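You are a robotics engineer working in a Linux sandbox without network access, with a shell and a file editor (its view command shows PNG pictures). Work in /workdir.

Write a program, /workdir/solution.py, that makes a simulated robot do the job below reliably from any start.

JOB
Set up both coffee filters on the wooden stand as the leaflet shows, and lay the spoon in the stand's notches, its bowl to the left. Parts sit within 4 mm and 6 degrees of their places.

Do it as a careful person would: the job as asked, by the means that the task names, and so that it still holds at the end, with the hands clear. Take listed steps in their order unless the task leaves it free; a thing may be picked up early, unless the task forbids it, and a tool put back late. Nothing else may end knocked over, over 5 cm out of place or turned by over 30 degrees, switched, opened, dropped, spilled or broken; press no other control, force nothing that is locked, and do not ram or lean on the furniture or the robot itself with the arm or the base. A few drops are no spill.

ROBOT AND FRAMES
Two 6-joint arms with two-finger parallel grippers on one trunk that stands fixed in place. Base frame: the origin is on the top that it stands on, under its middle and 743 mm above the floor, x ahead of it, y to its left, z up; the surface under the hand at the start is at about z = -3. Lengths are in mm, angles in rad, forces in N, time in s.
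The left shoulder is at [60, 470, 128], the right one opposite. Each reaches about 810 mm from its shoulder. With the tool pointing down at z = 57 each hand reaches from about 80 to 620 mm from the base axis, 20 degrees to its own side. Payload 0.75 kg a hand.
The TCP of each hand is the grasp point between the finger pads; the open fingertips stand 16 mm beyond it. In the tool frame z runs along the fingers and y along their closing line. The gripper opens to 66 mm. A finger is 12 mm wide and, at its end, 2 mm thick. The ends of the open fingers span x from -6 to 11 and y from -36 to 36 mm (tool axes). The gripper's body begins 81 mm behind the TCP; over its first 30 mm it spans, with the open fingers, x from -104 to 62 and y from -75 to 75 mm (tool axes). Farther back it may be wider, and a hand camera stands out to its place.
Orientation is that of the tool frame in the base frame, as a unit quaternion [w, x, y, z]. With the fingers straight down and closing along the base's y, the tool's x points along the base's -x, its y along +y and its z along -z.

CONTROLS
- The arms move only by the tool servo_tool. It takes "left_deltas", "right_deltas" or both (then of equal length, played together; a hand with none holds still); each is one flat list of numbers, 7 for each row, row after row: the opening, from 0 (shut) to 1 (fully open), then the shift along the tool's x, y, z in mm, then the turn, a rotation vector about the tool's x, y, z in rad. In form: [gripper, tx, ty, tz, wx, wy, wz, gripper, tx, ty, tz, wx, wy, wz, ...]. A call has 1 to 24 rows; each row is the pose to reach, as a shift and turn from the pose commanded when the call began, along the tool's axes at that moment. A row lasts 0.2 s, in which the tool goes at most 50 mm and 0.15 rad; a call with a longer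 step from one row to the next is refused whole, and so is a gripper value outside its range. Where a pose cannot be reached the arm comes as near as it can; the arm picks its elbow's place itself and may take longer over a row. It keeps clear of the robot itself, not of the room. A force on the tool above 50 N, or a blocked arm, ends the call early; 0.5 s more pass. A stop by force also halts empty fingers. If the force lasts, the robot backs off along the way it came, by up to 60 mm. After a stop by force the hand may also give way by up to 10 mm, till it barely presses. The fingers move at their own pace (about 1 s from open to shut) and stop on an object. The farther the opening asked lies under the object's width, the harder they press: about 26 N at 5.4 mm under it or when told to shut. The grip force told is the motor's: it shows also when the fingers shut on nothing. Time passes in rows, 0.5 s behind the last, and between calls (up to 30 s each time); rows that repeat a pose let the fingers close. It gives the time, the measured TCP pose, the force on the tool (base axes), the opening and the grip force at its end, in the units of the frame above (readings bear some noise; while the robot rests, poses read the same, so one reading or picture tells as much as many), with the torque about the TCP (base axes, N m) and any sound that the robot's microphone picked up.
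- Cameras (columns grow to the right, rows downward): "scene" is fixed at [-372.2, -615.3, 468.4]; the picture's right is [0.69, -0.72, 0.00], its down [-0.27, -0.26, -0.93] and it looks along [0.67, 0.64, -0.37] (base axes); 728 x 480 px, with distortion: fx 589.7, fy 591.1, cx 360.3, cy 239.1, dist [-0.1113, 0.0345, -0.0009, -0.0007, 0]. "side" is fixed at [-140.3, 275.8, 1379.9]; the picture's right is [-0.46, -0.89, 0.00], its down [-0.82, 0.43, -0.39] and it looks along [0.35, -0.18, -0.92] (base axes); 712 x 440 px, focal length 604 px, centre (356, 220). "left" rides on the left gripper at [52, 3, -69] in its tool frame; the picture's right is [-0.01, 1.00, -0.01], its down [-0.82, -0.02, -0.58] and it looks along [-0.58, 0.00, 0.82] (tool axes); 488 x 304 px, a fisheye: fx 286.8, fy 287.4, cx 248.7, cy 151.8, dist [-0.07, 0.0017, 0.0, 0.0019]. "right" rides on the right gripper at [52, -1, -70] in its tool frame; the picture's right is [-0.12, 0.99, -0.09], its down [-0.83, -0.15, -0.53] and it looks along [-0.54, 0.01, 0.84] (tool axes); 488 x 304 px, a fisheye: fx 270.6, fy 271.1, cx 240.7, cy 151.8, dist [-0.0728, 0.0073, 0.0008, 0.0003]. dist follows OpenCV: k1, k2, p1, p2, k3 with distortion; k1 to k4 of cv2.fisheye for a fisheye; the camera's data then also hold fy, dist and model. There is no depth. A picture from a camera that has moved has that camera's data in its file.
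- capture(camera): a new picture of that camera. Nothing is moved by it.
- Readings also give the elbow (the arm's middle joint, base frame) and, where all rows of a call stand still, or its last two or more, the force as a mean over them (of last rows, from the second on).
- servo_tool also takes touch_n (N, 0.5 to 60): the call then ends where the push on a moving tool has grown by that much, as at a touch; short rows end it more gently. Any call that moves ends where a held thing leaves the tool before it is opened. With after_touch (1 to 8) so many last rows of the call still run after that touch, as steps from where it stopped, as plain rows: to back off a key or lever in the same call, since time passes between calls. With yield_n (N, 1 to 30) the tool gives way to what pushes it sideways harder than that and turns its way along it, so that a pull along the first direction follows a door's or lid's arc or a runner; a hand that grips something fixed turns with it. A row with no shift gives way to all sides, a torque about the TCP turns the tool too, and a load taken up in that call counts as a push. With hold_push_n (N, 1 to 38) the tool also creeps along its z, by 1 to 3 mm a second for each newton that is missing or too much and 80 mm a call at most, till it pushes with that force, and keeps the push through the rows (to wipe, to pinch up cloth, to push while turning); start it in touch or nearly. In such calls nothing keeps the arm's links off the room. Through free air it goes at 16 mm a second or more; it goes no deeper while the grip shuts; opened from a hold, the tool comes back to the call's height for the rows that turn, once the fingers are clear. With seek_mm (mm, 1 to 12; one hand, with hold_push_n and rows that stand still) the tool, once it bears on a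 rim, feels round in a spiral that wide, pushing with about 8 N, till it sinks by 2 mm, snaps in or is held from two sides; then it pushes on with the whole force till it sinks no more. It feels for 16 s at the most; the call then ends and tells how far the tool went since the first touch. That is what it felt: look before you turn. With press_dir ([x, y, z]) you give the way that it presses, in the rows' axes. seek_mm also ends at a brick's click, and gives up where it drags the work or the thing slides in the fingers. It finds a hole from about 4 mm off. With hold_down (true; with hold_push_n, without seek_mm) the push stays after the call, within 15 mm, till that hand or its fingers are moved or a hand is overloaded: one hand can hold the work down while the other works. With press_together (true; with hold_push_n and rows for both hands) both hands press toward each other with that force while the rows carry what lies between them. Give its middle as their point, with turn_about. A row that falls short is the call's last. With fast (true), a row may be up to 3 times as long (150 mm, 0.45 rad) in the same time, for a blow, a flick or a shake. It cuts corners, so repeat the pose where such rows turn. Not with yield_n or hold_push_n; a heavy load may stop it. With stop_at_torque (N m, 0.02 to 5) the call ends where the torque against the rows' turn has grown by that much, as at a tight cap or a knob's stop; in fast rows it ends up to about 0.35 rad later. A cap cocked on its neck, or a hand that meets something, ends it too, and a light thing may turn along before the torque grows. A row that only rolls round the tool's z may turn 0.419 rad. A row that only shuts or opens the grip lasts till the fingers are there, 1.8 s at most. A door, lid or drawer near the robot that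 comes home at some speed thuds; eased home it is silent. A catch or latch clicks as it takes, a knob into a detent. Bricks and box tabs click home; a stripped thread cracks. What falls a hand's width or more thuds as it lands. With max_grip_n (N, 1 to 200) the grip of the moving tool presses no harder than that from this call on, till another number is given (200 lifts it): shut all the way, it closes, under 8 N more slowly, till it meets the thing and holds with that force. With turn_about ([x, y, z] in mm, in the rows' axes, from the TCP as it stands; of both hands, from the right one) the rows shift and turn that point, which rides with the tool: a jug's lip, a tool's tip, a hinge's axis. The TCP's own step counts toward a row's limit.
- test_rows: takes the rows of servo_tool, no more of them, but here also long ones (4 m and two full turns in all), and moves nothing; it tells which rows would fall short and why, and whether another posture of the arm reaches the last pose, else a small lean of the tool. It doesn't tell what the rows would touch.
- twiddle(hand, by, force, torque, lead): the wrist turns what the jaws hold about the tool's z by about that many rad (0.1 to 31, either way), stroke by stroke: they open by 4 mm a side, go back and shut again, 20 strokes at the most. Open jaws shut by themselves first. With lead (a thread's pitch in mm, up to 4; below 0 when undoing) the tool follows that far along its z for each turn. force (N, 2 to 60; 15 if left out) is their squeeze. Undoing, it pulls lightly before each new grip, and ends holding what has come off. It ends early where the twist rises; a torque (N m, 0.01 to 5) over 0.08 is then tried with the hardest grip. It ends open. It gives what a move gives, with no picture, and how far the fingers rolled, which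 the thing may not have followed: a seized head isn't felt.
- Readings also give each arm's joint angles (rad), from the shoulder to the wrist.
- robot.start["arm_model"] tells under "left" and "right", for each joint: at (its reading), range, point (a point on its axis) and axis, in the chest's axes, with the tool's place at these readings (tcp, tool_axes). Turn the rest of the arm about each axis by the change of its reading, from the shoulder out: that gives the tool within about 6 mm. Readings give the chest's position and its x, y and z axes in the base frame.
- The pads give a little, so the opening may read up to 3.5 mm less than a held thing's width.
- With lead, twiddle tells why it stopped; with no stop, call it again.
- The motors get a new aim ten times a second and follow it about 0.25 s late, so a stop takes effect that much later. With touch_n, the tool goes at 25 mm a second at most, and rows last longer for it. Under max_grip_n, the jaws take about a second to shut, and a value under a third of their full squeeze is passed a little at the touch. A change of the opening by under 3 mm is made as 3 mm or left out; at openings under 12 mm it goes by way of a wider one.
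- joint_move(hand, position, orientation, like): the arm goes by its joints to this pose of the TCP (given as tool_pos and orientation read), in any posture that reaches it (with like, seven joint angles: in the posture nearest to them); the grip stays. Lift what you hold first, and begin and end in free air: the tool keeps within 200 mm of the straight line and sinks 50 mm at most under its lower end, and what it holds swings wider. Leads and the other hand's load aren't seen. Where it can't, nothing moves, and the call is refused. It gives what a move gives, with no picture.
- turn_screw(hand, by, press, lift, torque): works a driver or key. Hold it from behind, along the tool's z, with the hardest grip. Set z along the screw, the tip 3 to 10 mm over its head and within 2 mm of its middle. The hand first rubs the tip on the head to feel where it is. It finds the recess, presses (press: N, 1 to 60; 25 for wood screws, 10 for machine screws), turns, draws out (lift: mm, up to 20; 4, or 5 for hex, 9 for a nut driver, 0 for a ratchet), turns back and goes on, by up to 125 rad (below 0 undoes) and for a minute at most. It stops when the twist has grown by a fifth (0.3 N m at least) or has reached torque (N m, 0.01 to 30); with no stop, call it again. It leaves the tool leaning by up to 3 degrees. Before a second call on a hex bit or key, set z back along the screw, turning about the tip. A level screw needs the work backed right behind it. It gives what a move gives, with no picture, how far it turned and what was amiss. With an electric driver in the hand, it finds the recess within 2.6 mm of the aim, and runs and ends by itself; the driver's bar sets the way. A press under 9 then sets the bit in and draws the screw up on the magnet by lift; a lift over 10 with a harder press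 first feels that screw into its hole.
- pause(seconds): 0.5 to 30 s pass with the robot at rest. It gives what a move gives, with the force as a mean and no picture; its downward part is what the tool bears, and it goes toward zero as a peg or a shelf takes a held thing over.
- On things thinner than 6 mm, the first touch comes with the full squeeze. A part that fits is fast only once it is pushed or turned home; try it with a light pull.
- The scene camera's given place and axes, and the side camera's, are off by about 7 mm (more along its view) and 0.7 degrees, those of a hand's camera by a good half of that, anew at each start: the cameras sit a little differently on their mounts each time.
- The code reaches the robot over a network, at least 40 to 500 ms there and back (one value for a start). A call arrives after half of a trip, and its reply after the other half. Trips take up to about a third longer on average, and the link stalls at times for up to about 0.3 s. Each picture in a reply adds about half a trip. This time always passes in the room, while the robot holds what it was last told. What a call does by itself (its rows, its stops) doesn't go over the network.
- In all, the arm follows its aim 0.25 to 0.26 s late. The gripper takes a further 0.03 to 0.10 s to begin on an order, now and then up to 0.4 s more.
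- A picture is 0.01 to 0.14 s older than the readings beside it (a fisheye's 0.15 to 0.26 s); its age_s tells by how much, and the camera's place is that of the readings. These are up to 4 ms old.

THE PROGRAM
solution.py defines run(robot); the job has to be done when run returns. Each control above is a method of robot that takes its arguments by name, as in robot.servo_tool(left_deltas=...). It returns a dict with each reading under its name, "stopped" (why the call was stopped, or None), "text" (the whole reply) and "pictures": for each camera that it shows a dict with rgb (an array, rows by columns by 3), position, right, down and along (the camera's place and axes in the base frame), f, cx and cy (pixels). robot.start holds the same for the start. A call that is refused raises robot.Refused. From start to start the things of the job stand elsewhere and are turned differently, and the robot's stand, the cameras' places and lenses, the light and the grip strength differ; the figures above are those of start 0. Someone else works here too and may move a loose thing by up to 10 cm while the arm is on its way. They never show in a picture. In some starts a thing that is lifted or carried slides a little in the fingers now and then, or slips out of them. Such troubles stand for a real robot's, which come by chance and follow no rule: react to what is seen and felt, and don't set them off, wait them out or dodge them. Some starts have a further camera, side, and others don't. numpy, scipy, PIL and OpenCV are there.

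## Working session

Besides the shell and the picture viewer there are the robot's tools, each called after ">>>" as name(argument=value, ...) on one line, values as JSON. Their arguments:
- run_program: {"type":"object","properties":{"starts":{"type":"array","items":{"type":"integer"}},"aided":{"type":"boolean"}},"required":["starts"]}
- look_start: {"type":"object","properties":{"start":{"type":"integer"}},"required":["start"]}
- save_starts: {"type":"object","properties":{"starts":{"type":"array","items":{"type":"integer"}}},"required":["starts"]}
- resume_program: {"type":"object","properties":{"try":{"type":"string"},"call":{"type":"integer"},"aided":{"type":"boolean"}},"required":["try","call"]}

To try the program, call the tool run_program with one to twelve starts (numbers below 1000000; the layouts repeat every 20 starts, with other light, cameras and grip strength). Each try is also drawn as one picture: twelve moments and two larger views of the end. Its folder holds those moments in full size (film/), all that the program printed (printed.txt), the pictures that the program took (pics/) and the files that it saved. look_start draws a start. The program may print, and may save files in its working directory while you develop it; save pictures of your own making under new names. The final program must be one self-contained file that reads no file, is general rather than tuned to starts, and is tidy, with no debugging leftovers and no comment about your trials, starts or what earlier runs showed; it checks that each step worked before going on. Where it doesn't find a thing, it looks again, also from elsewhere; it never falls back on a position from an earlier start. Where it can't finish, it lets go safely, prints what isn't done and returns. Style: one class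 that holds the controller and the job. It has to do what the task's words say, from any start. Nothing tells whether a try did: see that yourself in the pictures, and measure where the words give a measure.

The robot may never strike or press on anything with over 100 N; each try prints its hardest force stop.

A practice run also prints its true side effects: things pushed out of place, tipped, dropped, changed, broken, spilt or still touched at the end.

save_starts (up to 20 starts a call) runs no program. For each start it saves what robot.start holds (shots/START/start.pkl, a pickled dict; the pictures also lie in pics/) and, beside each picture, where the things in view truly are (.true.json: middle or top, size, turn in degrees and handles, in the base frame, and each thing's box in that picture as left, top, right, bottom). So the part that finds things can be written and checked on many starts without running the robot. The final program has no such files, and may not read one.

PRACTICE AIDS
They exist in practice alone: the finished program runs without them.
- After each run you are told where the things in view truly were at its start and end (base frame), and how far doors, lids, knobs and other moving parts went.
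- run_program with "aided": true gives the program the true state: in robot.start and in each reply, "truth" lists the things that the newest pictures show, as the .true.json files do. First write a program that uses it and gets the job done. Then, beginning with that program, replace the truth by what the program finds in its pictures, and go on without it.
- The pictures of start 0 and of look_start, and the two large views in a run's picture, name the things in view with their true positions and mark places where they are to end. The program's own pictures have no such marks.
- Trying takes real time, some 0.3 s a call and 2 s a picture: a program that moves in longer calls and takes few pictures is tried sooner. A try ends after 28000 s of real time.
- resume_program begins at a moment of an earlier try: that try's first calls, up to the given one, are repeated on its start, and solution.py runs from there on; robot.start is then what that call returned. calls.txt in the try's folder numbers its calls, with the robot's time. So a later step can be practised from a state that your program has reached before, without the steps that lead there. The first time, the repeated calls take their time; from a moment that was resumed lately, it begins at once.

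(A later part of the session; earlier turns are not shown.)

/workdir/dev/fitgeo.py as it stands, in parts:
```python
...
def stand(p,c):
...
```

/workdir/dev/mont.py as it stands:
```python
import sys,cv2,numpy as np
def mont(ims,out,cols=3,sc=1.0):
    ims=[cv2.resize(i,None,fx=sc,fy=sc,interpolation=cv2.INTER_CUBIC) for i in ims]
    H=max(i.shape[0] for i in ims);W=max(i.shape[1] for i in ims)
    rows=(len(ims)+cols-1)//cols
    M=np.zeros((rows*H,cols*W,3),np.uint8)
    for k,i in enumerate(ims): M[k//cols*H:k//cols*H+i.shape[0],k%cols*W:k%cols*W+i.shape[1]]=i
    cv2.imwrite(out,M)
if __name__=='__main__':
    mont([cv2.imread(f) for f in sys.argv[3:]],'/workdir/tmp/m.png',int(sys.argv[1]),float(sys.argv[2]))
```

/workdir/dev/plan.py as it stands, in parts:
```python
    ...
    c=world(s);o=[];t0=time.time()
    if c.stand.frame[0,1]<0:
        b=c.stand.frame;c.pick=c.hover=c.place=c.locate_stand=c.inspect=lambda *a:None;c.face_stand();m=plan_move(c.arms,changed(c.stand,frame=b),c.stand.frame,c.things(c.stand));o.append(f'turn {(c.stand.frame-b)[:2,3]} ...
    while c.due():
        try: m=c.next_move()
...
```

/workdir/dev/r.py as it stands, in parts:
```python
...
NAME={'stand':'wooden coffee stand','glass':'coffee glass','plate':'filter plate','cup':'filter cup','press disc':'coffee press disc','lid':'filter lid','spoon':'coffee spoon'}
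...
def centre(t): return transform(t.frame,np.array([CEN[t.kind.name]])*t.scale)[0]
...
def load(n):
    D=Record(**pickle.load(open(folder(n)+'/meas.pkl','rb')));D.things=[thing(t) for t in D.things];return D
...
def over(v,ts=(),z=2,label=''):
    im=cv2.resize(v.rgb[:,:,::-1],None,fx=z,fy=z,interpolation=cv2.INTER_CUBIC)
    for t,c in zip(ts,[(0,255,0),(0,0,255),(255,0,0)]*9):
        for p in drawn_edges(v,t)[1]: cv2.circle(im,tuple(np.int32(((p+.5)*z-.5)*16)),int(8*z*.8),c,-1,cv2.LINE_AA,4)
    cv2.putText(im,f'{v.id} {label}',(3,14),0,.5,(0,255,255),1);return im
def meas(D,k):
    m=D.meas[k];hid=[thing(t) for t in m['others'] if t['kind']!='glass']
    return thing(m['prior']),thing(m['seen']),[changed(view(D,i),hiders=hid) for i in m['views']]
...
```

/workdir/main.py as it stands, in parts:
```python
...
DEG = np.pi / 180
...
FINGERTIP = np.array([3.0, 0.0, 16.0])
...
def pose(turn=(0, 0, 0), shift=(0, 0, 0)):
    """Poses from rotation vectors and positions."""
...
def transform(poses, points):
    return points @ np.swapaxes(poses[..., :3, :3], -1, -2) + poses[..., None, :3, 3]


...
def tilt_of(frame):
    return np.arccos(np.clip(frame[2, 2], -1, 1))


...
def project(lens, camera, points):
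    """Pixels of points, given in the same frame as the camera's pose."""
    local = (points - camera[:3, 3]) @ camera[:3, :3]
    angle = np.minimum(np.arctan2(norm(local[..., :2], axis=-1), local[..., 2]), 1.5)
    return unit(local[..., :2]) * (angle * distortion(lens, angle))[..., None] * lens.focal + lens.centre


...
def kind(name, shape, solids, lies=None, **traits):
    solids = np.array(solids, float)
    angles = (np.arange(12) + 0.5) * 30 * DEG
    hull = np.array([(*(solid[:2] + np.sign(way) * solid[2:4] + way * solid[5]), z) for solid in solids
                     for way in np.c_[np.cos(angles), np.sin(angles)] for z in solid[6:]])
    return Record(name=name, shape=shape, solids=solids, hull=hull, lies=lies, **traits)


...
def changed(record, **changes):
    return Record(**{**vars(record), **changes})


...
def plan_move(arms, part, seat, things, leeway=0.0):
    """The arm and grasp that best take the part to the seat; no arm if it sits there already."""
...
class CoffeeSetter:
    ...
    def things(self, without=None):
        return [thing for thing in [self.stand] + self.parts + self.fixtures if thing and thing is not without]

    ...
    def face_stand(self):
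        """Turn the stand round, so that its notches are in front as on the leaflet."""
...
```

```bash
cd /workdir/dev && python3 - <<'E'
s=open('plan.py').read()
s=s.replace("    if c.stand.frame[0,1]<0: c.stand.frame=c.stand.frame@pose(np.pi*Z)\n","""    if c.stand.frame[0,1]<0:
        b=c.stand.frame;c.pick=c.hover=c.place=c.locate_stand=c.inspect=lambda *a:None;c.face_stand();m=plan_move(c.arms,changed(c.stand,frame=b),c.stand.frame,c.things(c.stand));o.append(f'turn {(c.stand.frame-b)[:2,3]} cost {m.cost:.0f}')
""")
open('plan.py','w').write(s)
E
(timeout 550 python3 plan.py 10 12 30 32 0 1 2 3 4 5 6 > /tmp/f1.txt 2>&1 & timeout 550 python3 plan.py 7 8 9 11 13 14 15 16 17 18 19 > /tmp/f2.txt 2>&1; wait; cat /tmp/f1.txt /tmp/f2.txt)
```

```text
10 37s turn [-35.8   3.8] cost 2 prL22/p35
12 39s turn [0. 0.] cost 1
30 37s turn [-35.8   3.8] cost 2 prL22/p35
32 38s turn [0. 0.] cost 1
0 39s 
1 38s 
2 36s 
3 36s 
4 39s 
5 35s 
6 36s 
7 37s 
8 37s prL12/p14/f15
9 38s 
11 38s 
13 39s prL7/p7/f13
14 39s 
15 39s 
16 36s 
17 34s 
18 36s 
19 36s 
```

```bash
cd /workdir && ./mk dev/log.py && rm -rf tmp/src_030 && cp -r src tmp/src_030
```

```text
(no output)
```

>>> run_program(starts=[40,41,42,43,45,46,47,49,70,55,57,58], aided=true)

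```text
start 40: the program ran to its end; ended at 1878 s after 1020 calls; force stops 0; side effects: none; picture: runs/030_start40/film.png
truly, at the start (base frame, mm): wooden coffee stand middle [324.0, 5.0, 19.0], turned -93.0 degrees; coffee glass middle [143.0, 310.0, 32.0], turned -19.0 degrees; filter plate middle [380.0, 204.0, 16.0], turned 145.0 degrees; filter cup middle [311.0, 311.0, 34.0], turned 113.0 degrees; coffee press disc middle [442.0, 418.0, 13.0], turned -1.0 degrees; filter lid middle [226.0, 145.0, 19.0], turned -26.0 degrees; coffee glass middle [523.0, -280.0, 32.0], turned -49.0 degrees; filter plate middle [195.0, -354.0, 8.0], turned -15.0 degrees; filter cup middle [222.0, -236.0, 34.0], turned -4.0 degrees; coffee press disc middle [128.0, -249.0, 20.0], turned 174.0 degrees; filter lid middle [104.0, -159.0, 9.0], turned -45.0 degrees; coffee spoon middle [208.0, 7.0, 24.0], turned -94.0 degrees; coffee set leaflet middle [545.0, 9.0, 130.0], turned -95.0 degrees; white board middle [286.0, 7.0, 2.0], turned -93.0 degrees; spoon rest middle [206.0, -20.0, 16.0], turned -94.0 degrees
truly, at the end (base frame, mm): wooden coffee stand middle [324.0, 5.0, 19.0], turned -93.0 degrees; coffee glass middle [343.0, 60.0, 52.0], turned -22.0 degrees; filter plate middle [343.0, 59.0, 91.0], turned 147.0 degrees; filter cup middle [343.0, 58.0, 118.0], turned 109.0 degrees; coffee press disc middle [344.0, 58.0, 125.0], turned -2.0 degrees; filter lid middle [344.0, 58.0, 152.0], turned -29.0 degrees; coffee glass middle [337.0, -51.0, 52.0], turned -53.0 degrees; filter plate middle [338.0, -50.0, 91.0], turned -21.0 degrees; filter cup middle [339.0, -49.0, 118.0], turned -8.0 degrees; coffee press disc middle [339.0, -50.0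, 125.0], turned 32.0 degrees; filter lid middle [340.0, -50.0, 152.0], turned -46.0 degrees; coffee spoon middle [279.0, 10.0, 29.0], turned -93.0 degrees
truly, parts that move: light switch rocker turns from -7 (shut) to 7 (open) degrees: 7 at the start, 7 to 7 on the way, 7 at the end
Trouble: the lid does not sit right.
Trouble: the lid does not sit right.
calls 1019 pics 148 clock 1878 real 1715 cpu 111

start 41: the program ran to its end; ended at 1675 s after 946 calls; force stops 0; side effects: none; picture: runs/030_start41/film.png
truly, at the start (base frame, mm): wooden coffee stand middle [330.0, -71.0, 11.0], turned -92.0 degrees; coffee glass middle [395.0, 168.0, 34.0], turned -86.0 degrees; filter plate middle [333.0, 278.0, 1.0], turned 10.0 degrees; filter cup middle [124.0, 141.0, 16.0], turned -113.0 degrees; coffee press disc middle [0.0, 99.0, 5.0], turned -138.0 degrees; filter lid middle [278.0, 168.0, 12.0], turned -50.0 degrees; coffee glass middle [315.0, -325.0, 34.0], turned 53.0 degrees; filter plate middle [436.0, -397.0, 4.0], turned 17.0 degrees; filter cup middle [363.0, -249.0, 26.0], turned 29.0 degrees; coffee press disc middle [267.0, 96.0, 15.0], turned -132.0 degrees; filter lid middle [119.0, -280.0, 4.0], turned 91.0 degrees; coffee spoon middle [211.0, -71.0, 17.0], turned 90.0 degrees; coffee set leaflet middle [545.0, -102.0, 123.0], turned -92.0 degrees; white board middle [290.0, -70.0, -5.0], turned -92.0 degrees; spoon rest middle [211.0, -45.0, 9.0], turned 90.0 degrees
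truly, at the end (base frame, mm): wooden coffee stand middle [330.0, -71.0, 11.0], turned -92.0 degrees; coffee glass middle [348.0, -21.0, 43.0], turned -84.0 degrees; filter plate middle [348.0, -20.0, 80.0], turned -51.0 degrees; filter cup middle [348.0, -20.0, 105.0], turned -118.0 degrees; coffee press disc middle [349.0, -21.0, 112.0], turned -140.0 degrees; filter lid middle [348.0, -20.0, 137.0], turned -52.0 degrees; coffee glass middle [344.0, -124.0, 43.0], turned 54.0 degrees; filter plate middle [344.0, -125.0, 80.0], turned -32.0 degrees; filter cup middle [344.0, -125.0, 105.0], turned 26.0 degrees; coffee press disc middle [344.0, -126.0, 112.0], turned -136.0 degrees; filter lid middle [344.0, -126.0, 137.0], turned 91.0 degrees; coffee spoon middle [288.0, -68.0, 21.0], turned -92.0 degrees
truly, parts that move: light switch rocker turns from -7 (shut) to 7 (open) degrees: 7 at the start, 7 to 7 on the way, 7 at the end
calls 945 pics 128 clock 1675 real 1613 cpu 118

start 42: the program ran to its end; ended at 2390 s after 1218 calls; force stops 0; side effects: none; picture: runs/030_start42/film.png
truly, at the start (base frame, mm): wooden coffee stand middle [404.0, 35.0, 19.0], turned -99.0 degrees; coffee glass middle [371.0, 246.0, 45.0], turned -41.0 degrees; filter plate middle [495.0, 383.0, 8.0], turned -68.0 degrees; filter cup middle [229.0, 274.0, 33.0], turned 26.0 degrees; coffee press disc middle [177.0, 368.0, 14.0], turned 125.0 degrees; filter lid middle [388.0, 381.0, 15.0], turned -105.0 degrees; coffee glass middle [180.0, -71.0, 35.0], turned 121.0 degrees; filter plate middle [393.0, -342.0, 7.0], turned 141.0 degrees; filter cup middle [295.0, -122.0, 36.0], turned -121.0 degrees; coffee press disc middle [214.0,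 -340.0, 14.0], turned 163.0 degrees; filter lid middle [166.0, -191.0, 10.0], turned 9.0 degrees; coffee spoon middle [280.0, 54.0, 25.0], turned 86.0 degrees; spoon rest middle [282.0, 83.0, 16.0], turned 86.0 degrees; white board middle [360.0, 41.0, 1.0], turned -94.0 degrees; coffee set leaflet middle [608.0, 10.0, 129.0], turned -94.0 degrees
truly, at the end (base frame, mm): wooden coffee stand middle [404.0, 35.0, 19.0], turned -99.0 degrees; coffee glass middle [432.0, 90.0, 55.0], turned -66.0 degrees; filter plate middle [432.0, 90.0, 98.0], turned 147.0 degrees; filter cup middle [433.0, 92.0, 127.0], turned 91.0 degrees; coffee press disc middle [433.0, 91.0, 135.0], turned -63.0 degrees; filter lid middle [433.0, 90.0, 164.0], turned 155.0 degrees; coffee glass middle [412.0, -27.0, 55.0], turned 127.0 degrees; filter plate middle [412.0, -27.0, 98.0], turned 142.0 degrees; filter cup middle [413.0, -26.0, 127.0], turned -117.0 degrees; coffee press disc middle [413.0, -25.0, 135.0], turned 46.0 degrees; filter lid middle [414.0, -26.0, 164.0], turned 16.0 degrees; coffee spoon middle [355.0, 45.0, 31.0], turned -100.0 degrees
truly, parts that move: red gift box left lid wing turns from 90 (shut) to 0 (open) degrees: 0 at the start, 0 to 0 on the way, 0 at the end; red gift box left inner wall turns from 90 (shut) to 0 (open) degrees: -0 at the start, -0 to -0 on the way, -0 at the end; red gift box left wall top turns from 90 (shut) to 0 (open) degrees: -0 at the start, -0 to -0 on the way, -0 at the end
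Trouble: the glass was not where it should be.
Trouble: the lid does not sit right.
Trouble: the lid does not sit right.
calls 1217 pics 157 clock 2390 real 2080 cpu 128

start 43: the program ran to its end; ended at 6456 s after 3232 calls; force stops 0; side effects: none; picture: runs/030_start43/film.png
truly, at the start (base frame, mm): wooden coffee stand middle [380.0, -6.0, 13.0], turned -87.0 degrees; coffee glass middle [441.0, 177.0, 38.0], turned 32.0 degrees; filter plate middle [477.0, 298.0, 7.0], turned 113.0 degrees; filter cup middle [367.0, 169.0, 29.0], turned 25.0 degrees; coffee press disc middle [182.0, 331.0, 14.0], turned -86.0 degrees; filter lid middle [192.0, 102.0, 10.0], turned 8.0 degrees; coffee glass middle [207.0, -369.0, 33.0], turned 145.0 degrees; filter plate middle [428.0, -186.0, 10.0], turned 7.0 degrees; filter cup middle [264.0, -146.0, 29.0], turned 36.0 degrees; coffee press disc middle [328.0, -394.0, 7.0], turned -104.0 degrees; filter lid middle [198.0, -269.0, 8.0], turned 7.0 degrees; coffee spoon middle [257.0, -11.0, 19.0], turned 93.0 degrees; white board middle [344.0, -6.0, -5.0], turned -87.0 degrees; spoon rest middle [255.0, 18.0, 10.0], turned 93.0 degrees; coffee set leaflet middle [608.0, 17.0, 123.0], turned -85.0 degrees
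truly, at the end (base frame, mm): wooden coffee stand middle [380.0, -7.0, 13.0], turned -87.0 degrees; coffee glass middle [394.0, 53.0, 48.0], turned 37.0 degrees; filter plate middle [394.0, 54.0, 90.0], turned 72.0 degrees; filter cup middle [395.0, 54.0, 119.0], turned 25.0 degrees; coffee press disc middle [391.0, 73.0, 166.0], turned 38.0 degrees; filter lid middle [192.0, 102.0, 10.0], turned 8.0 degrees; coffee glass middle [403.0, -65.0, 48.0], turned -89.0 degrees; filter plate middle [403.0, -65.0, 90.0], turned 11.0 degrees; filter cup middle [402.0, -64.0, 119.0], turned 41.0 degrees; coffee press disc middle [403.0, -63.0, 127.0], turned -98.0 degrees; filter lid middle [198.0, -269.0, 8.0], turned 7.0 degrees; coffee spoon middle [257.0, -11.0, 19.0], turned 93.0 degrees
truly, parts that move: light switch rocker turns from -7 (shut) to 7 (open) degrees: 7 at the start, 7 to 7 on the way, 7 at the end; red gift box left inner wall turns from 90 (shut) to 0 (open) degrees: -0 at the start, -0 to -0 on the way, -0 at the end
Trouble: the glass does not sit right.
Trouble: the cup does not sit right.
Trouble: the press disc was not where it should be.
Trouble: no press disc can be brought to its place.
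Trouble: no press disc can be brought to its place.
Trouble: no press disc can be brought to its place.
Trouble: no press disc can be brought to its place.
Trouble: no press disc can be brought to its place.
Trouble: no press disc can be brought to its place.
Not done: the press disc on the left.
Not done: the lid on the left.
Not done: the lid on the right.
Not done: the spoon in the notches.
calls 3231 pics 807 clock 6456 real 4606 cpu 404

start 45: the program ran to its end; ended at 2050 s after 1154 calls; force stops 0; side effects: none; picture: runs/030_start45/film.png
truly, at the start (base frame, mm): wooden coffee stand middle [333.0, -26.0, 14.0], turned -85.0 degrees; coffee glass middle [336.0, 243.0, 37.0], turned 1.0 degrees; filter plate middle [403.0, 330.0, 7.0], turned -11.0 degrees; filter cup middle [237.0, 220.0, 29.0], turned -34.0 degrees; coffee press disc middle [128.0, -76.0, 8.0], turned 80.0 degrees; filter lid middle [254.0, 323.0, 10.0], turned -157.0 degrees; coffee glass middle [350.0, -488.0, 27.0], turned -139.0 degrees; filter plate middle [439.0, -339.0, 10.0], turned 106.0 degrees; filter cup middle [268.0, -212.0, 29.0], turned -119.0 degrees; coffee press disc middle [329.0, -297.0, 18.0], turned 11.0 degrees; filter lid middle [183.0, -264.0, 15.0], turned -90.0 degrees; coffee spoon middle [215.0, -25.0, 20.0], turned 80.0 degrees; white board middle [291.0, -17.0, -2.0], turned -89.0 degrees; spoon rest middle [220.0, 0.0, 12.0], turned 80.0 degrees; coffee set leaflet middle [549.0, -39.0, 126.0], turned -89.0 degrees
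truly, at the end (base frame, mm): wooden coffee stand middle [333.0, -26.0, 14.0], turned -85.0 degrees; coffee glass middle [344.0, 28.0, 46.0], turned 5.0 degrees; filter plate middle [344.0, 28.0, 83.0], turned -110.0 degrees; filter cup middle [344.0, 28.0, 109.0], turned -29.0 degrees; coffee press disc middle [345.0, 28.0, 116.0], turned 87.0 degrees; filter lid middle [344.0, 27.0, 141.0], turned 133.0 degrees; coffee glass middle [353.0, -77.0, 46.0], turned -132.0 degrees; filter plate middle [353.0, -77.0, 83.0], turned -157.0 degrees; filter cup middle [352.0, -76.0, 109.0], turned -115.0 degrees; coffee press disc middle [352.0, -76.0, 116.0], turned 16.0 degrees; filter lid middle [353.0, -76.0, 141.0], turned -86.0 degrees; coffee spoon middle [288.0, -26.0, 25.0], turned -83.0 degrees
truly, parts that move: light switch rocker turns from -7 (shut) to 7 (open) degrees: 7 at the start, 7 to 7 on the way, 7 at the end
Trouble: the glass was not where it should be.
Trouble: the cup does not sit right.
Trouble: the cup does not sit right.
Trouble: the cup does not sit right.
calls 1153 pics 175 clock 2050 real 1871 cpu 150

start 46: the program ran to its end; ended at 1494 s after 960 calls; force stops 0; side effects: none; picture: runs/030_start46/film.png
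truly, at the start (base frame, mm): wooden coffee stand middle [353.0, -46.0, 18.0], turned -89.0 degrees; coffee glass middle [221.0, 128.0, 42.0], turned -16.0 degrees; filter plate middle [438.0, 257.0, 12.0], turned -122.0 degrees; filter cup middle [260.0, 317.0, 25.0], turned 44.0 degrees; coffee press disc middle [352.0, 107.0, 22.0], turned 99.0 degrees; filter lid middle [166.0, 296.0, 9.0], turned 127.0 degrees; coffee glass middle [352.0, -260.0, 42.0], turned 60.0 degrees; filter plate middle [399.0, -410.0, 7.0], turned -99.0 degrees; filter cup middle [157.0, -330.0, 25.0], turned -106.0 degrees; coffee press disc middle [120.0, -224.0, 12.0], turned -68.0 degrees; filter lid middle [269.0, -430.0, 9.0], turned 31.0 degrees; coffee spoon middle [231.0, -53.0, 24.0], turned 100.0 degrees; white board middle [312.0, -55.0, 0.0], turned -86.0 degrees; spoon rest middle [227.0, -24.0, 15.0], turned 100.0 degrees; coffee set leaflet middle [561.0, -39.0, 128.0], turned -86.0 degrees
truly, at the end (base frame, mm): wooden coffee stand middle [353.0, -46.0, 18.0], turned -89.0 degrees; coffee glass middle [370.0, 12.0, 53.0], turned -15.0 degrees; filter plate middle [371.0, 12.0, 94.0], turned 176.0 degrees; filter cup middle [372.0, 13.0, 122.0], turned 46.0 degrees; coffee press disc middle [372.0, 12.0, 130.0], turned 100.0 degrees; filter lid middle [372.0, 12.0, 158.0], turned -21.0 degrees; coffee glass middle [372.0, -104.0, 53.0], turned 61.0 degrees; filter plate middle [372.0, -104.0, 94.0], turned -94.0 degrees; filter cup middle [372.0, -103.0, 122.0], turned -106.0 degrees; coffee press disc middle [372.0, -104.0, 130.0], turned -66.0 degrees; filter lid middle [372.0, -103.0, 158.0], turned 32.0 degrees; coffee spoon middle [304.0, -45.0, 29.0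], turned -89.0 degrees
truly, parts that move: light switch rocker turns from -7 (shut) to 7 (open) degrees: 7 at the start, 7 to 7 on the way, 7 at the end; red gift box left inner wall turns from 90 (shut) to 0 (open) degrees: -0 at the start, -0 to -0 on the way, -0 at the end
calls 959 pics 126 clock 1494 real 1453 cpu 97

start 47: the program ran to its end; ended at 1847 s after 1087 calls; force stops 0; side effects: none; picture: runs/030_start47/film.png
truly, at the start (base frame, mm): wooden coffee stand middle [367.0, 3.0, 14.0], turned -93.0 degrees; coffee glass middle [363.0, 273.0, 39.0], turned -2.0 degrees; filter plate middle [467.0, 289.0, 11.0], turned 75.0 degrees; filter cup middle [256.0, 397.0, 21.0], turned 142.0 degrees; coffee press disc middle [128.0, 112.0, 8.0], turned 45.0 degrees; filter lid middle [223.0, 308.0, 14.0], turned -45.0 degrees; coffee glass middle [508.0, -320.0, 29.0], turned 71.0 degrees; filter plate middle [157.0, -174.0, 8.0], turned 179.0 degrees; filter cup middle [216.0, -326.0, 27.0], turned 9.0 degrees; coffee press disc middle [164.0, -30.0, 14.0], turned 111.0 degrees; filter lid middle [314.0, -317.0, 14.0], turned 11.0 degrees; coffee spoon middle [240.0, 24.0, 20.0], turned 86.0 degrees; white board middle [319.0, 8.0, -4.0], turned -95.0 degrees; spoon rest middle [242.0, 53.0, 11.0], turned 86.0 degrees; coffee set leaflet middle [577.0, -36.0, 124.0], turned -93.0 degrees
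truly, at the end (base frame, mm): wooden coffee stand middle [367.0, 2.0, 14.0], turned -93.0 degrees; coffee glass middle [389.0, 60.0, 49.0], turned -6.0 degrees; filter plate middle [389.0, 60.0, 91.0], turned 72.0 degrees; filter cup middle [389.0, 60.0, 119.0], turned 138.0 degrees; coffee press disc middle [390.0, 59.0, 127.0], turned 41.0 degrees; filter lid middle [389.0, 59.0, 156.0], turned -48.0 degrees; coffee glass middle [382.0, -58.0, 49.0], turned 67.0 degrees; filter plate middle [382.0, -57.0, 91.0], turned 83.0 degrees; filter cup middle [382.0, -57.0, 119.0], turned -144.0 degrees; coffee press disc middle [382.0, -56.0, 127.0], turned 17.0 degrees; filter lid middle [383.0, -57.0, 156.0], turned 7.0 degrees; coffee spoon middle [319.0, 8.0, 25.0], turned -94.0 degrees
Trouble: the cup does not sit right.
Trouble: the cup does not sit right.
calls 1086 pics 145 clock 1847 real 1678 cpu 104

start 49: the program ran to its end; ended at 1704 s after 992 calls; force stops 0; side effects: none; picture: runs/030_start49/film.png
truly, at the start (base frame, mm): wooden coffee stand middle [370.0, 87.0, 16.0], turned -93.0 degrees; coffee glass middle [436.0, 256.0, 39.0], turned 41.0 degrees; filter plate middle [436.0, 465.0, 4.0], turned 115.0 degrees; filter cup middle [300.0, 246.0, 31.0], turned 160.0 degrees; coffee press disc middle [312.0, 488.0, 10.0], turned -62.0 degrees; filter lid middle [155.0, 287.0, 7.0], turned 157.0 degrees; coffee glass middle [283.0, -129.0, 39.0], turned -21.0 degrees; filter plate middle [417.0, -244.0, 13.0], turned 99.0 degrees; filter cup middle [152.0, -93.0, 22.0], turned -164.0 degrees; coffee press disc middle [172.0, -201.0, 17.0], turned -82.0 degrees; filter lid middle [385.0, -92.0, 16.0], turned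 -144.0 degrees; coffee spoon middle [250.0, 100.0, 22.0], turned 86.0 degrees; spoon rest middle [252.0, 127.0, 13.0], turned 86.0 degrees; white board middle [331.0, 88.0, -1.0], turned -93.0 degrees; coffee set leaflet middle [591.0, 90.0, 127.0], turned -93.0 degrees
truly, at the end (base frame, mm): wooden coffee stand middle [370.0, 86.0, 16.0], turned -93.0 degrees; coffee glass middle [390.0, 140.0, 49.0], turned 38.0 degrees; filter plate middle [389.0, 139.0, 87.0], turned 115.0 degrees; filter cup middle [389.0, 140.0, 113.0], turned 158.0 degrees; coffee press disc middle [389.0, 139.0, 120.0], turned -66.0 degrees; filter lid middle [390.0, 139.0, 147.0], turned 154.0 degrees; coffee glass middle [385.0, 31.0, 49.0], turned -23.0 degrees; filter plate middle [385.0, 32.0, 87.0], turned 92.0 degrees; filter cup middle [386.0, 33.0, 113.0], turned -166.0 degrees; coffee press disc middle [386.0, 32.0, 120.0], turned -147.0 degrees; filter lid middle [386.0, 33.0, 147.0], turned -148.0 degrees; coffee spoon middle [326.0, 91.0, 27.0], turned -93.0 degrees; red gift box left lid wing middle [176.0, -742.0, -4.0], turned to 0.0 degrees (shut 90.0, open 0.0); gift box leaflet middle [442.0, -848.0, 127.0], turned -93.0 degrees; spoon rest middle [251.0, 127.0, 13.0], turned 86.0 degrees
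truly, parts that move: red gift box left lid wing turns from 90 (shut) to 0 (open) degrees: 0 at the start, 0 to 0 on the way, 0 at the end
calls 991 pics 130 clock 1704 real 1600 cpu 106

start 70: the program ran to its end; ended at 2259 s after 1207 calls; force stops 0; side effects: none; picture: runs/030_start70/film.png
truly, at the start (base frame, mm): wooden coffee stand middle [402.0, -61.0, 17.0], turned 84.0 degrees; coffee glass middle [314.0, 271.0, 39.0], turned 175.0 degrees; filter plate middle [373.0, 387.0, 6.0], turned -34.0 degrees; filter cup middle [318.0, 167.0, 32.0], turned -17.0 degrees; coffee press disc middle [124.0, 223.0, 11.0], turned 69.0 degrees; filter lid middle [220.0, 267.0, 17.0], turned -167.0 degrees; coffee glass middle [497.0, -241.0, 39.0], turned 153.0 degrees; filter plate middle [313.0, -352.0, 14.0], turned -116.0 degrees; filter cup middle [243.0, -235.0, 32.0], turned -9.0 degrees; coffee press disc middle [376.0, 95.0, 20.0], turned -35.0 degrees; filter lid middle [462.0, -367.0, 8.0], turned -176.0 degrees; coffee spoon middle [250.0, -9.0, 22.0], turned 96.0 degrees; spoon rest middle [248.0, 17.0, 14.0], turned 96.0 degrees; white board middle [339.0, 0.0, 1.0], turned -84.0 degrees; coffee set leaflet middle [597.0, 69.0, 129.0], turned -85.0 degrees
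truly, at the end (base frame, mm): wooden coffee stand middle [371.0, -133.0, 17.0], turned -96.0 degrees; coffee glass middle [393.0, -85.0, 48.0], turned 169.0 degrees; filter plate middle [393.0, -86.0, 85.0], turned 149.0 degrees; filter cup middle [393.0, -86.0, 110.0], turned -157.0 degrees; coffee press disc middle [382.0, -186.0, 117.0], turned -77.0 degrees; filter lid middle [393.0, -85.0, 142.0], turned 51.0 degrees; coffee glass middle [382.0, -187.0, 48.0], turned 149.0 degrees; filter plate middle [382.0, -186.0, 85.0], turned -124.0 degrees; filter cup middle [381.0, -186.0, 110.0], turned -16.0 degrees; coffee press disc middle [394.0, -87.0, 117.0], turned -41.0 degrees; filter lid middle [382.0, -186.0, 142.0], turned 178.0 degrees; coffee spoon middle [328.0, -127.0, 27.0], turned -96.0 degrees; light switch rocker middle [667.0, 558.0, 499.0], turned to 7.0 degrees (shut -7.0, open 7.0)
truly, parts that move: light switch rocker turns from -7 (shut) to 7 (open) degrees: 7 at the start, 7 to 7 on the way, 7 at the end; red gift box left inner wall turns from 90 (shut) to 0 (open) degrees: -0 at the start, -0 to -0 on the way, -0 at the end
Trouble: the fingers missed the stand.
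calls 1206 pics 171 clock 2259 real 2008 cpu 108

start 55: the program ran to its end; ended at 1692 s after 1000 calls; force stops 0; side effects: none; picture: runs/030_start55/film.png
truly, at the start (base frame, mm): wooden coffee stand middle [357.0, -47.0, 13.0], turned -88.0 degrees; coffee glass middle [319.0, 168.0, 39.0], turned -52.0 degrees; filter plate middle [449.0, 316.0, 7.0], turned 103.0 degrees; filter cup middle [166.0, -57.0, 26.0], turned -83.0 degrees; coffee press disc middle [233.0, 188.0, 18.0], turned 19.0 degrees; filter lid middle [285.0, 303.0, 14.0], turned 110.0 degrees; coffee glass middle [108.0, -153.0, 30.0], turned 173.0 degrees; filter plate middle [394.0, -376.0, 11.0], turned -137.0 degrees; filter cup middle [247.0, -165.0, 31.0], turned -163.0 degrees; coffee press disc middle [190.0, 104.0, 18.0], turned 99.0 degrees; filter lid middle [252.0, -323.0, 14.0], turned 86.0 degrees; coffee spoon middle [241.0, -37.0, 20.0], turned 82.0 degrees; spoon rest middle [245.0, -7.0, 11.0], turned 82.0 degrees; white board middle [319.0, -35.0, -4.0], turned -87.0 degrees; coffee set leaflet middle [577.0, -41.0, 124.0], turned -83.0 degrees
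truly, at the end (base frame, mm): wooden coffee stand middle [357.0, -47.0, 13.0], turned -88.0 degrees; coffee glass middle [374.0, 15.0, 50.0], turned -51.0 degrees; filter plate middle [374.0, 14.0, 92.0], turned 32.0 degrees; filter cup middle [375.0, 15.0, 122.0], turned -21.0 degrees; coffee press disc middle [376.0, 16.0, 129.0], turned 20.0 degrees; filter lid middle [376.0, 14.0, 159.0], turned 95.0 degrees; coffee glass middle [379.0, -106.0, 50.0], turned 174.0 degrees; filter plate middle [378.0, -106.0, 92.0], turned -137.0 degrees; filter cup middle [379.0, -107.0, 122.0], turned -160.0 degrees; coffee press disc middle [380.0, -106.0, 129.0], turned 101.0 degrees; filter lid middle [379.0, -108.0, 159.0], turned 87.0 degrees; coffee spoon middle [308.0, -47.0, 25.0], turned -88.0 degrees; light switch rocker middle [679.0, 502.0, 494.0], turned to 7.0 degrees (shut -7.0, open 7.0)
truly, parts that move: light switch rocker turns from -7 (shut) to 7 (open) degrees: 7 at the start, 7 to 7 on the way, 7 at the end
Trouble: the press disc does not sit right.
calls 999 pics 138 clock 1692 real 1628 cpu 117

start 57: the program ran to its end; ended at 1557 s after 938 calls; force stops 0; side effects: none; picture: runs/030_start57/film.png
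truly, at the start (base frame, mm): wooden coffee stand middle [379.0, 13.0, 19.0], turned -90.0 degrees; coffee glass middle [351.0, 193.0, 42.0], turned -78.0 degrees; filter plate middle [295.0, 306.0, 17.0], turned 0.0 degrees; filter cup middle [264.0, 196.0, 35.0], turned -1.0 degrees; coffee press disc middle [78.0, 285.0, 13.0], turned 113.0 degrees; filter lid middle [156.0, 194.0, 10.0], turned 97.0 degrees; coffee glass middle [413.0, -156.0, 42.0], turned 176.0 degrees; filter plate middle [400.0, -347.0, 14.0], turned -168.0 degrees; filter cup middle [318.0, -236.0, 35.0], turned -50.0 degrees; coffee press disc middle [204.0, -209.0, 19.0], turned 63.0 degrees; filter lid middle [226.0, -303.0, 19.0], turned -45.0 degrees; coffee spoon middle [260.0, -5.0, 25.0], turned -82.0 degrees; white board middle [338.0, 7.0, 3.0], turned -86.0 degrees; spoon rest middle [263.0, -32.0, 17.0], turned -82.0 degrees; coffee set leaflet middle [609.0, -6.0, 130.0], turned -87.0 degrees
truly, at the end (base frame, mm): wooden coffee stand middle [379.0, 12.0, 19.0], turned -90.0 degrees; coffee glass middle [396.0, 68.0, 52.0], turned -81.0 degrees; filter plate middle [396.0, 67.0, 91.0], turned 0.0 degrees; filter cup middle [397.0, 66.0, 117.0], turned -1.0 degrees; coffee press disc middle [396.0, 67.0, 124.0], turned 117.0 degrees; filter lid middle [397.0, 66.0, 151.0], turned 97.0 degrees; coffee glass middle [397.0, -43.0, 52.0], turned 176.0 degrees; filter plate middle [397.0, -42.0, 91.0], turned 25.0 degrees; filter cup middle [397.0, -42.0, 117.0], turned -50.0 degrees; coffee press disc middle [397.0, -42.0, 124.0], turned -16.0 degrees; filter lid middle [398.0, -42.0, 151.0], turned -50.0 degrees; coffee spoon middle [335.0, 14.0, 30.0], turned -90.0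 degrees; light switch rocker middle [684.0, 554.0, 501.0], turned to 7.0 degrees (shut -7.0, open 7.0)
truly, parts that move: light switch rocker turns from -7 (shut) to 7 (open) degrees: 7 at the start, 7 to 7 on the way, 7 at the end
calls 937 pics 128 clock 1556 real 1457 cpu 96

start 58: the program ran to its end; ended at 1728 s after 941 calls; force stops 0; side effects: none; picture: runs/030_start58/film.png
truly, at the start (base frame, mm): wooden coffee stand middle [365.0, -33.0, 21.0], turned -89.0 degrees; coffee glass middle [266.0, 244.0, 43.0], turned 60.0 degrees; filter plate middle [473.0, 276.0, 18.0], turned -111.0 degrees; filter cup middle [309.0, 135.0, 35.0], turned 177.0 degrees; coffee press disc middle [479.0, 376.0, 14.0], turned 176.0 degrees; filter lid middle [191.0, 290.0, 13.0], turned -62.0 degrees; coffee glass middle [403.0, -183.0, 43.0], turned 11.0 degrees; filter plate middle [422.0, -337.0, 18.0], turned 29.0 degrees; filter cup middle [171.0, -246.0, 31.0], turned 161.0 degrees; coffee press disc middle [309.0, -219.0, 24.0], turned 144.0 degrees; filter lid middle [169.0, -345.0, 17.0], turned 125.0 degrees; coffee spoon middle [258.0, -39.0, 26.0], turned 80.0 degrees; white board middle [331.0, -36.0, 5.0], turned -93.0 degrees; spoon rest middle [263.0, -14.0, 18.0], turned 80.0 degrees; coffee set leaflet middle [600.0, -65.0, 132.0], turned -94.0 degrees
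truly, at the end (base frame, mm): wooden coffee stand middle [365.0, -33.0, 21.0], turned -89.0 degrees; coffee glass middle [381.0, 19.0, 52.0], turned 61.0 degrees; filter plate middle [381.0, 19.0, 88.0], turned -154.0 degrees; filter cup middle [382.0, 19.0, 114.0], turned 178.0 degrees; coffee press disc middle [381.0, 18.0, 120.0], turned 177.0 degrees; filter lid middle [382.0, 18.0, 146.0], turned -62.0 degrees; coffee glass middle [382.0, -85.0, 52.0], turned 12.0 degrees; filter plate middle [382.0, -85.0, 88.0], turned 28.0 degrees; filter cup middle [383.0, -85.0, 114.0], turned 70.0 degrees; coffee press disc middle [383.0, -85.0, 120.0], turned 144.0 degrees; filter lid middle [383.0, -85.0, 146.0], turned 22.0 degrees; coffee spoon middle [323.0, -31.0, 31.0], turned -89.0 degrees
truly, parts that move: light switch rocker turns from -7 (shut) to 7 (open) degrees: 7 at the start, 7 to 7 on the way, 7 at the end; red gift box left inner wall turns from 90 (shut) to 0 (open) degrees: -0 at the start, -0 to -0 on the way, -0 at the end
Trouble: the lid does not sit right.
calls 940 pics 132 clock 1728 real 1589 cpu 102
```

```bash
cd /workdir; cd dev; cat sc.py; python3 sc.py 30; cd ..; grep -n "press disc\|STOP\|FAIL" runs/030_start43/log.txt | head -30 | cut -c1-140
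```

```text
from r import *
H={'glass':46,'plate':85.5,'cup':113,'press disc':120,'lid':147.5}
def score(T):
    S=next(t for t in T if t['name']==NAME['stand']);s=S['size'][0]/220;F=inv(pose(S['yaw']*DEG*Z,np.array(S['centre'])-12*s*Z));o=[]
    for k in list(H)+['spoon']:
        for t in T:
            if t['name']!=NAME[k]: continue
            p=transform(F,np.array([t['centre']]))[0]
            g=np.array([-2.5,-47,22.5]) if k=='spoon' else np.r_[RECESSES[int(p[0]>0),:2],H[k]]
            o.append(f"{k.split()[-1][0]}{norm(p-s*g):.1f}"+(f"/t{t['tilt']}" if t.get('tilt') else '')+(f"/y{t['yaw']-S['yaw']:.0f}" if k=='spoon' else ''))
    return f's {s:.2f} '+' '.join(o)
if __name__=='__main__':
  for n in sys.argv[1:]:
    for f in sorted(glob.glob(f'/workdir/runs/{int(n):03d}_*')):
        D=load(n+'_'+f.split('start')[-1]);print(f[14:],score(D.end))
030_start40 s 0.98 g1.9 g1.8 p1.5 p1.1 c1.8 c1.9 d1.1 d0.9 l1.1 l1.5 s1.0/y0
030_start41 s 0.93 g1.7 g1.0 p1.0 p1.7 c0.8 c1.6 d1.7 d2.5 l0.9 l2.5 s1.9/y0
030_start42 s 1.07 g1.5 g1.8 p1.4 p1.7 c0.9 c1.6 d0.6 d2.5 l1.5 l1.4 s1.0/y-1
030_start43 s 1.06 g2.2 g1.3 p2.2 p1.2 c1.6 c1.6 d43.7 d2.4 l255.8/t19 l324.4/t12 s73.4/y180
030_start45 s 0.94 g1.3 g1.5 p1.3 p1.5 c1.3 c2.7 d0.5 d2.7 l1.7 l1.8 s2.0/y2
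030_start46 s 1.04 g1.0 g0.8 p0.8 p0.9 c1.8 c1.7 d1.5 d0.9 l1.8 l1.6 s0.8/y0
030_start47 s 1.05 g0.8 g1.1 p0.6 p0.9 c0.8 c1.0 d1.2 d1.6 l0.6 l0.6 s1.2/y-1
030_start49 s 0.96 g1.1 g0.6 p1.2 p1.0 c1.6 c2.4 d1.1 d1.7 l0.5 l2.4 s1.4/y0
030_start55 s 1.08 g1.1 g0.9 p0.3 p0.8 c1.3 c0.7 d2.7 d1.7 l1.7 l1.5 s2.0/y0
030_start57 s 0.98 g1.4 g0.5 p0.7 p0.9 c1.1 c1.1 d0.8 d1.0 l0.9 l1.6 s2.1/y0
030_start58 s 0.92 g0.5 g0.9 p0.9 p1.1 c1.3 c0.8 d1.2 d1.0 l1.6 l0.8 s1.5/y0
030_start70 s 0.92 g1.7 g1.0 p2.7 p0.2 c2.7 c1.1 d0.4 d3.8 l1.7 l0.2 s0.9/y0
21: 195   FAIL set_up the glass does not sit right
130: 579   FAIL set_up the cup does not sit right
157: 687 PICK press disc right [ 332.1 -394.8   -9.1] tilt 1 polar [ 15.4 281.7  33.8 -15.5   0.5 -13.5]
158: 691   meas press disc [95] like 1.16 d [ 1.   0.8 -0.6] tilt 0.7>1.5
159: 694   meas press disc [95, 96] like 1.15 d [-0.1 -0.2  0.3] tilt 1.5>0.5
164: 711   meas press disc [97] like 1.09 d [-0.1 -0.1 -3.5] tilt 0.1>1.7
165: 716   meas press disc [98] like 0.94 d [-0.3 -0.   0.2] tilt 1.3>1.6
172: 753   LOWERED press disc [0.4 0.6 1. ] tilt 2.6
176: 764   meas press disc [99, 100] like 1.10 d [0.7 1.1 0.5] tilt 0.0>1.3
177: 764 DONE press disc [ 55.4  18.1 104.5] tilt 1.3 calls 77
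178: 764 PICK press disc left [184.  327.4  -1.3] tilt 19 polar [-49.9 182.5  40.   20.    0.9  -5.1]
179: 770   meas press disc [101] like 1.14 d [0.6 0.2 0.3] tilt 19.1>19.5
180: 773   meas press disc [101, 102] like 1.14 d [-0.1  0.2 -0.5] tilt 19.5>19.1
185: 789   meas press disc [103] like 0.99 d [ 0.1  0.1 -0.5] tilt 20.1>19.7
186: 796   meas press disc [104] like 0.92 d [ 2.7 -1.4  4.6] tilt 2.0>3.0
187: 799   meas press disc [105] like 0.87 d [ 2.9 -1.8 -2.6] tilt 0.2>9.7
188: 803   meas press disc [106] like 0.49 d [ 4.3 -2.5 -2.5] tilt 0.6>1.6
190: 806   meas press disc [107] like 0.48 d [ 5.1 -2.9 -3.2] tilt 1.1>8.3
191: 815   meas press disc [108] like 0.59 d [-1.1 -1.8 -3.5] tilt 0.5>5.4
192: 819   meas press disc [109] like 0.68 d [ 2.7  0.4 -0.9] tilt 0.3>4.8
196: 892   LOWERED press disc [-0.5 -0.3  9.9] tilt 2.6
200: 904   meas press disc [110, 111] like 0.25 d [-2.  -0.4 -3.4] tilt 0.0>2.9
201: 929   meas press disc [117, 118] like 0.21 d [ 3.7  3.  -1.7] tilt 0.0>10.0
202:1138   FAIL set_up the press disc was not where it should be
206:1276   meas press disc [221, 222] like 0.13 d [-2.1  0.6  3.3] tilt 0.0>2.8
210:1624   meas press disc [325, 326] like 0.17 d [-3.9  0.9  3.6] tilt 0.0>2.1
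214:1972   meas press disc [429, 430] like 0.39 d [ 7.6  4.2 -6.5] tilt 0.0>7.8
218:2321   meas press disc [533, 534] like 0.16 d [0.6 0.6 2.8] tilt 0.0>2.5
222:2670   meas press disc [637, 638] like 0.14 d [ 1.2 -2.2  1.2] tilt 0.0>5.8
226:3019   meas press disc [741, 742] like 0.14 d [2.6 0.3 1.3] tilt 0.0>5.6
```

View /workdir/runs/030_start43/film.png

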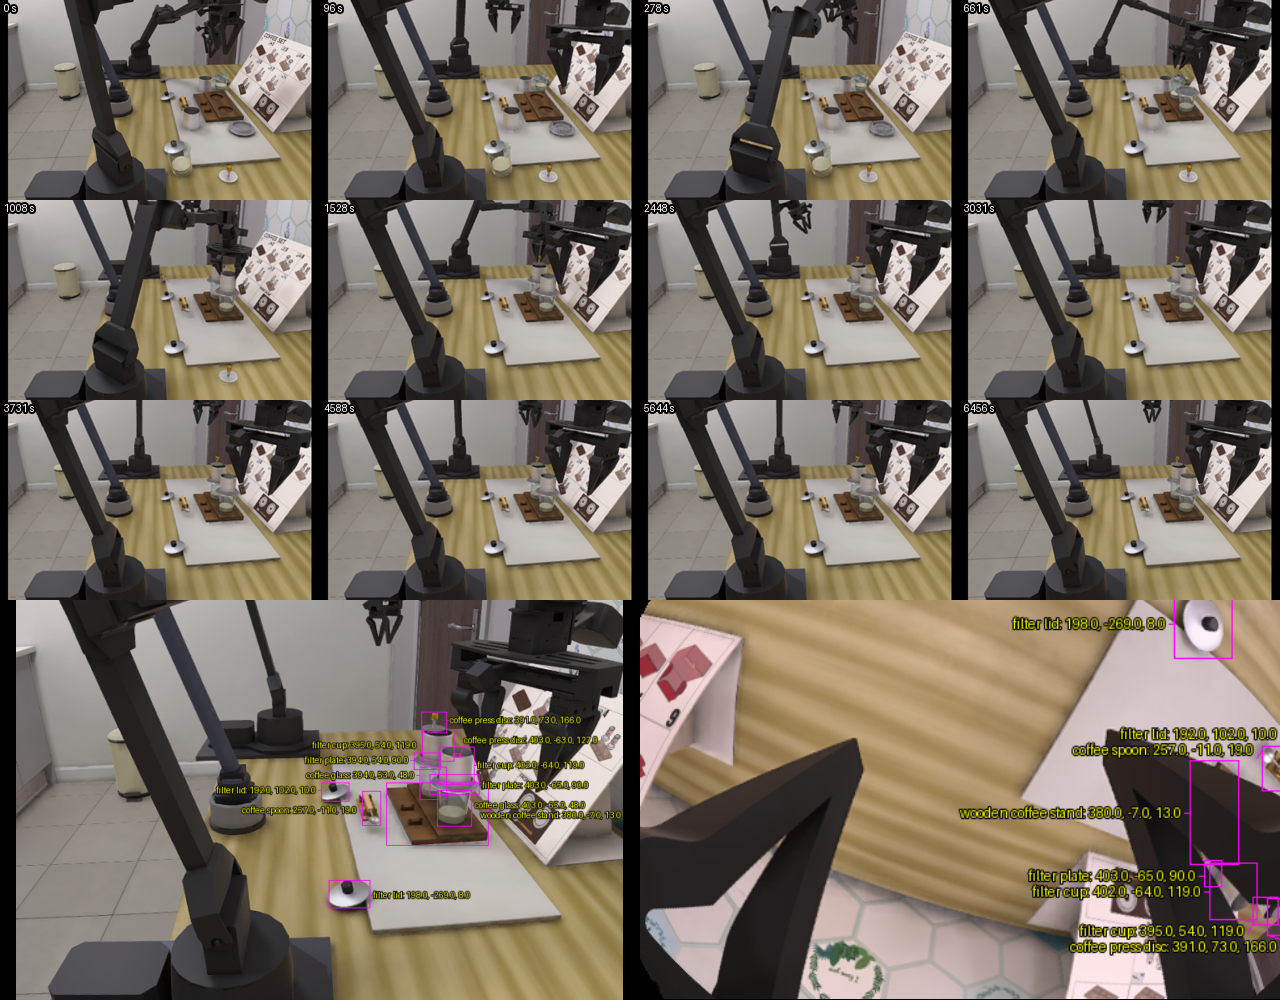

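```bash
cd /workdir; ./lg 30_43 770 910; cd dev; cat > ih.py <<'E'
from r import *
D=load(sys.argv[1]);ims=[]
for i in map(int,sys.argv[2:]):
    k=[k for k,m in enumerate(D.meas) if m['views'][-1]==i and m['held']][0];p,s,vs=meas(D,k);v=vs[-1]
    T=min((t for t in v.truth if t['name']==NAME[p.kind.name]),key=lambda t:norm(centre(p)-t['centre']))
    print(i,'true-prior',T['centre']-centre(p),'true-seen',T['centre']-centre(s),'tilt',T.get('tilt'),f'{tilt_of(p.frame)/DEG:.0f}>{tilt_of(s.frame)/DEG:.0f}')
    u=project(v.lens,v.camera,transform(v.tool,FINGERTIP[None]+10*Z))[0];im=over(v,[p,s],2);x,y=(u*2).astype(int);ims.append(cv2.getRectSubPix(im,(380,380),(float(x),float(y))))
mont(ims,'/workdir/tmp/m.png',3)
E
python3 ih.py 30_43 103 104 105 106 107 109
```

```text
770 meas disc [101] like 1.14 d [0.6 0.2 0.3] tilt 19.1>19.5
773 meas disc [101, 102] like 1.14 d [-0.1 0.2 -0.5] tilt 19.5>19.1
780 creep 7 from [-1. -0.6 -16.4] to [-0.5 -0.1 -0.] j3 151
785 creep 5 from [-0.5 -0.1 -14.] to [0.6 -0.2 -0.8] j3 153
786 grip 0 -> 12.1 15.5 [0.6 -0.1 -0.4]
787 lift 25 n1 went [1. -0.9 27.5]
789 meas disc [103] like 0.99 d [0.1 0.1 -0.5] tilt 20.1>19.7
796 meas disc [104] like 0.92 d [2.7 -1.4 4.6] tilt 2.0>3.0
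799 meas disc [105] like 0.87 d [2.9 -1.8 -2.6] tilt 0.2>9.7
803 meas disc [106] like 0.49 d [4.3 -2.5 -2.5] tilt 0.6>1.6
803 meas stand [106] like 0.88 d [0.3 0.1 -0.3] tilt 0.0>0.0
806 meas disc [107] like 0.48 d [5.1 -2.9 -3.2] tilt 1.1>8.3
815 meas disc [108] like 0.59 d [-1.1 -1.8 -3.5] tilt 0.5>5.4
819 meas disc [109] like 0.68 d [2.7 0.4 -0.9] tilt 0.3>4.8
829 creep 10 from [-2.6 -0.3 -15.1] to [-0.4 -0.2 1.6] j3 48
860 creep 31 from [-0.2 -0.4 -25.4] to [-0.1 -0.7 2.7] j3 59
892 land 32 off [0.5 -0.3 9.9] [-13.5, 15.6, 31.2]
892 LOWERED disc [-0.5 -0.3 9.9] tilt 2.6
894 grip 18 -> 16.8 0.1 [-5. -3.4 0.4]
897 lift 32 n3 went [-7.4 8. 31.4]
897 placed off [0.5 -0.3 9.9] polar [-49.4 506.3 199.3 143.9 9.5 13.7]
904 meas disc [110, 111] like 0.25 d [-2. -0.4 -3.4] tilt 0.0>2.9
103 true-prior [ 2.4  0.1 -1.1] true-seen [ 2.2 -0.1 -0.7] tilt 20 20>20
104 true-prior [ 0.9 -0.8 -0.1] true-seen [-1.1  0.7 -4.7] tilt 1 2>3
105 true-prior [-1.5  0.8 -4.9] true-seen [-3.   1.4 -2.1] tilt 3 0>10
106 true-prior [-3.3  1.1 -1.4] true-seen [-7.8  4.   1.2] tilt 9 1>2
107 true-prior [-6.9  3.8  1. ] true-seen [-12.9   7.8   4.4] tilt 10 1>8
109 true-prior [ 3.8 18.6  4.6] true-seen [ 2.1 18.6  5.5] tilt 9 0>5
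```

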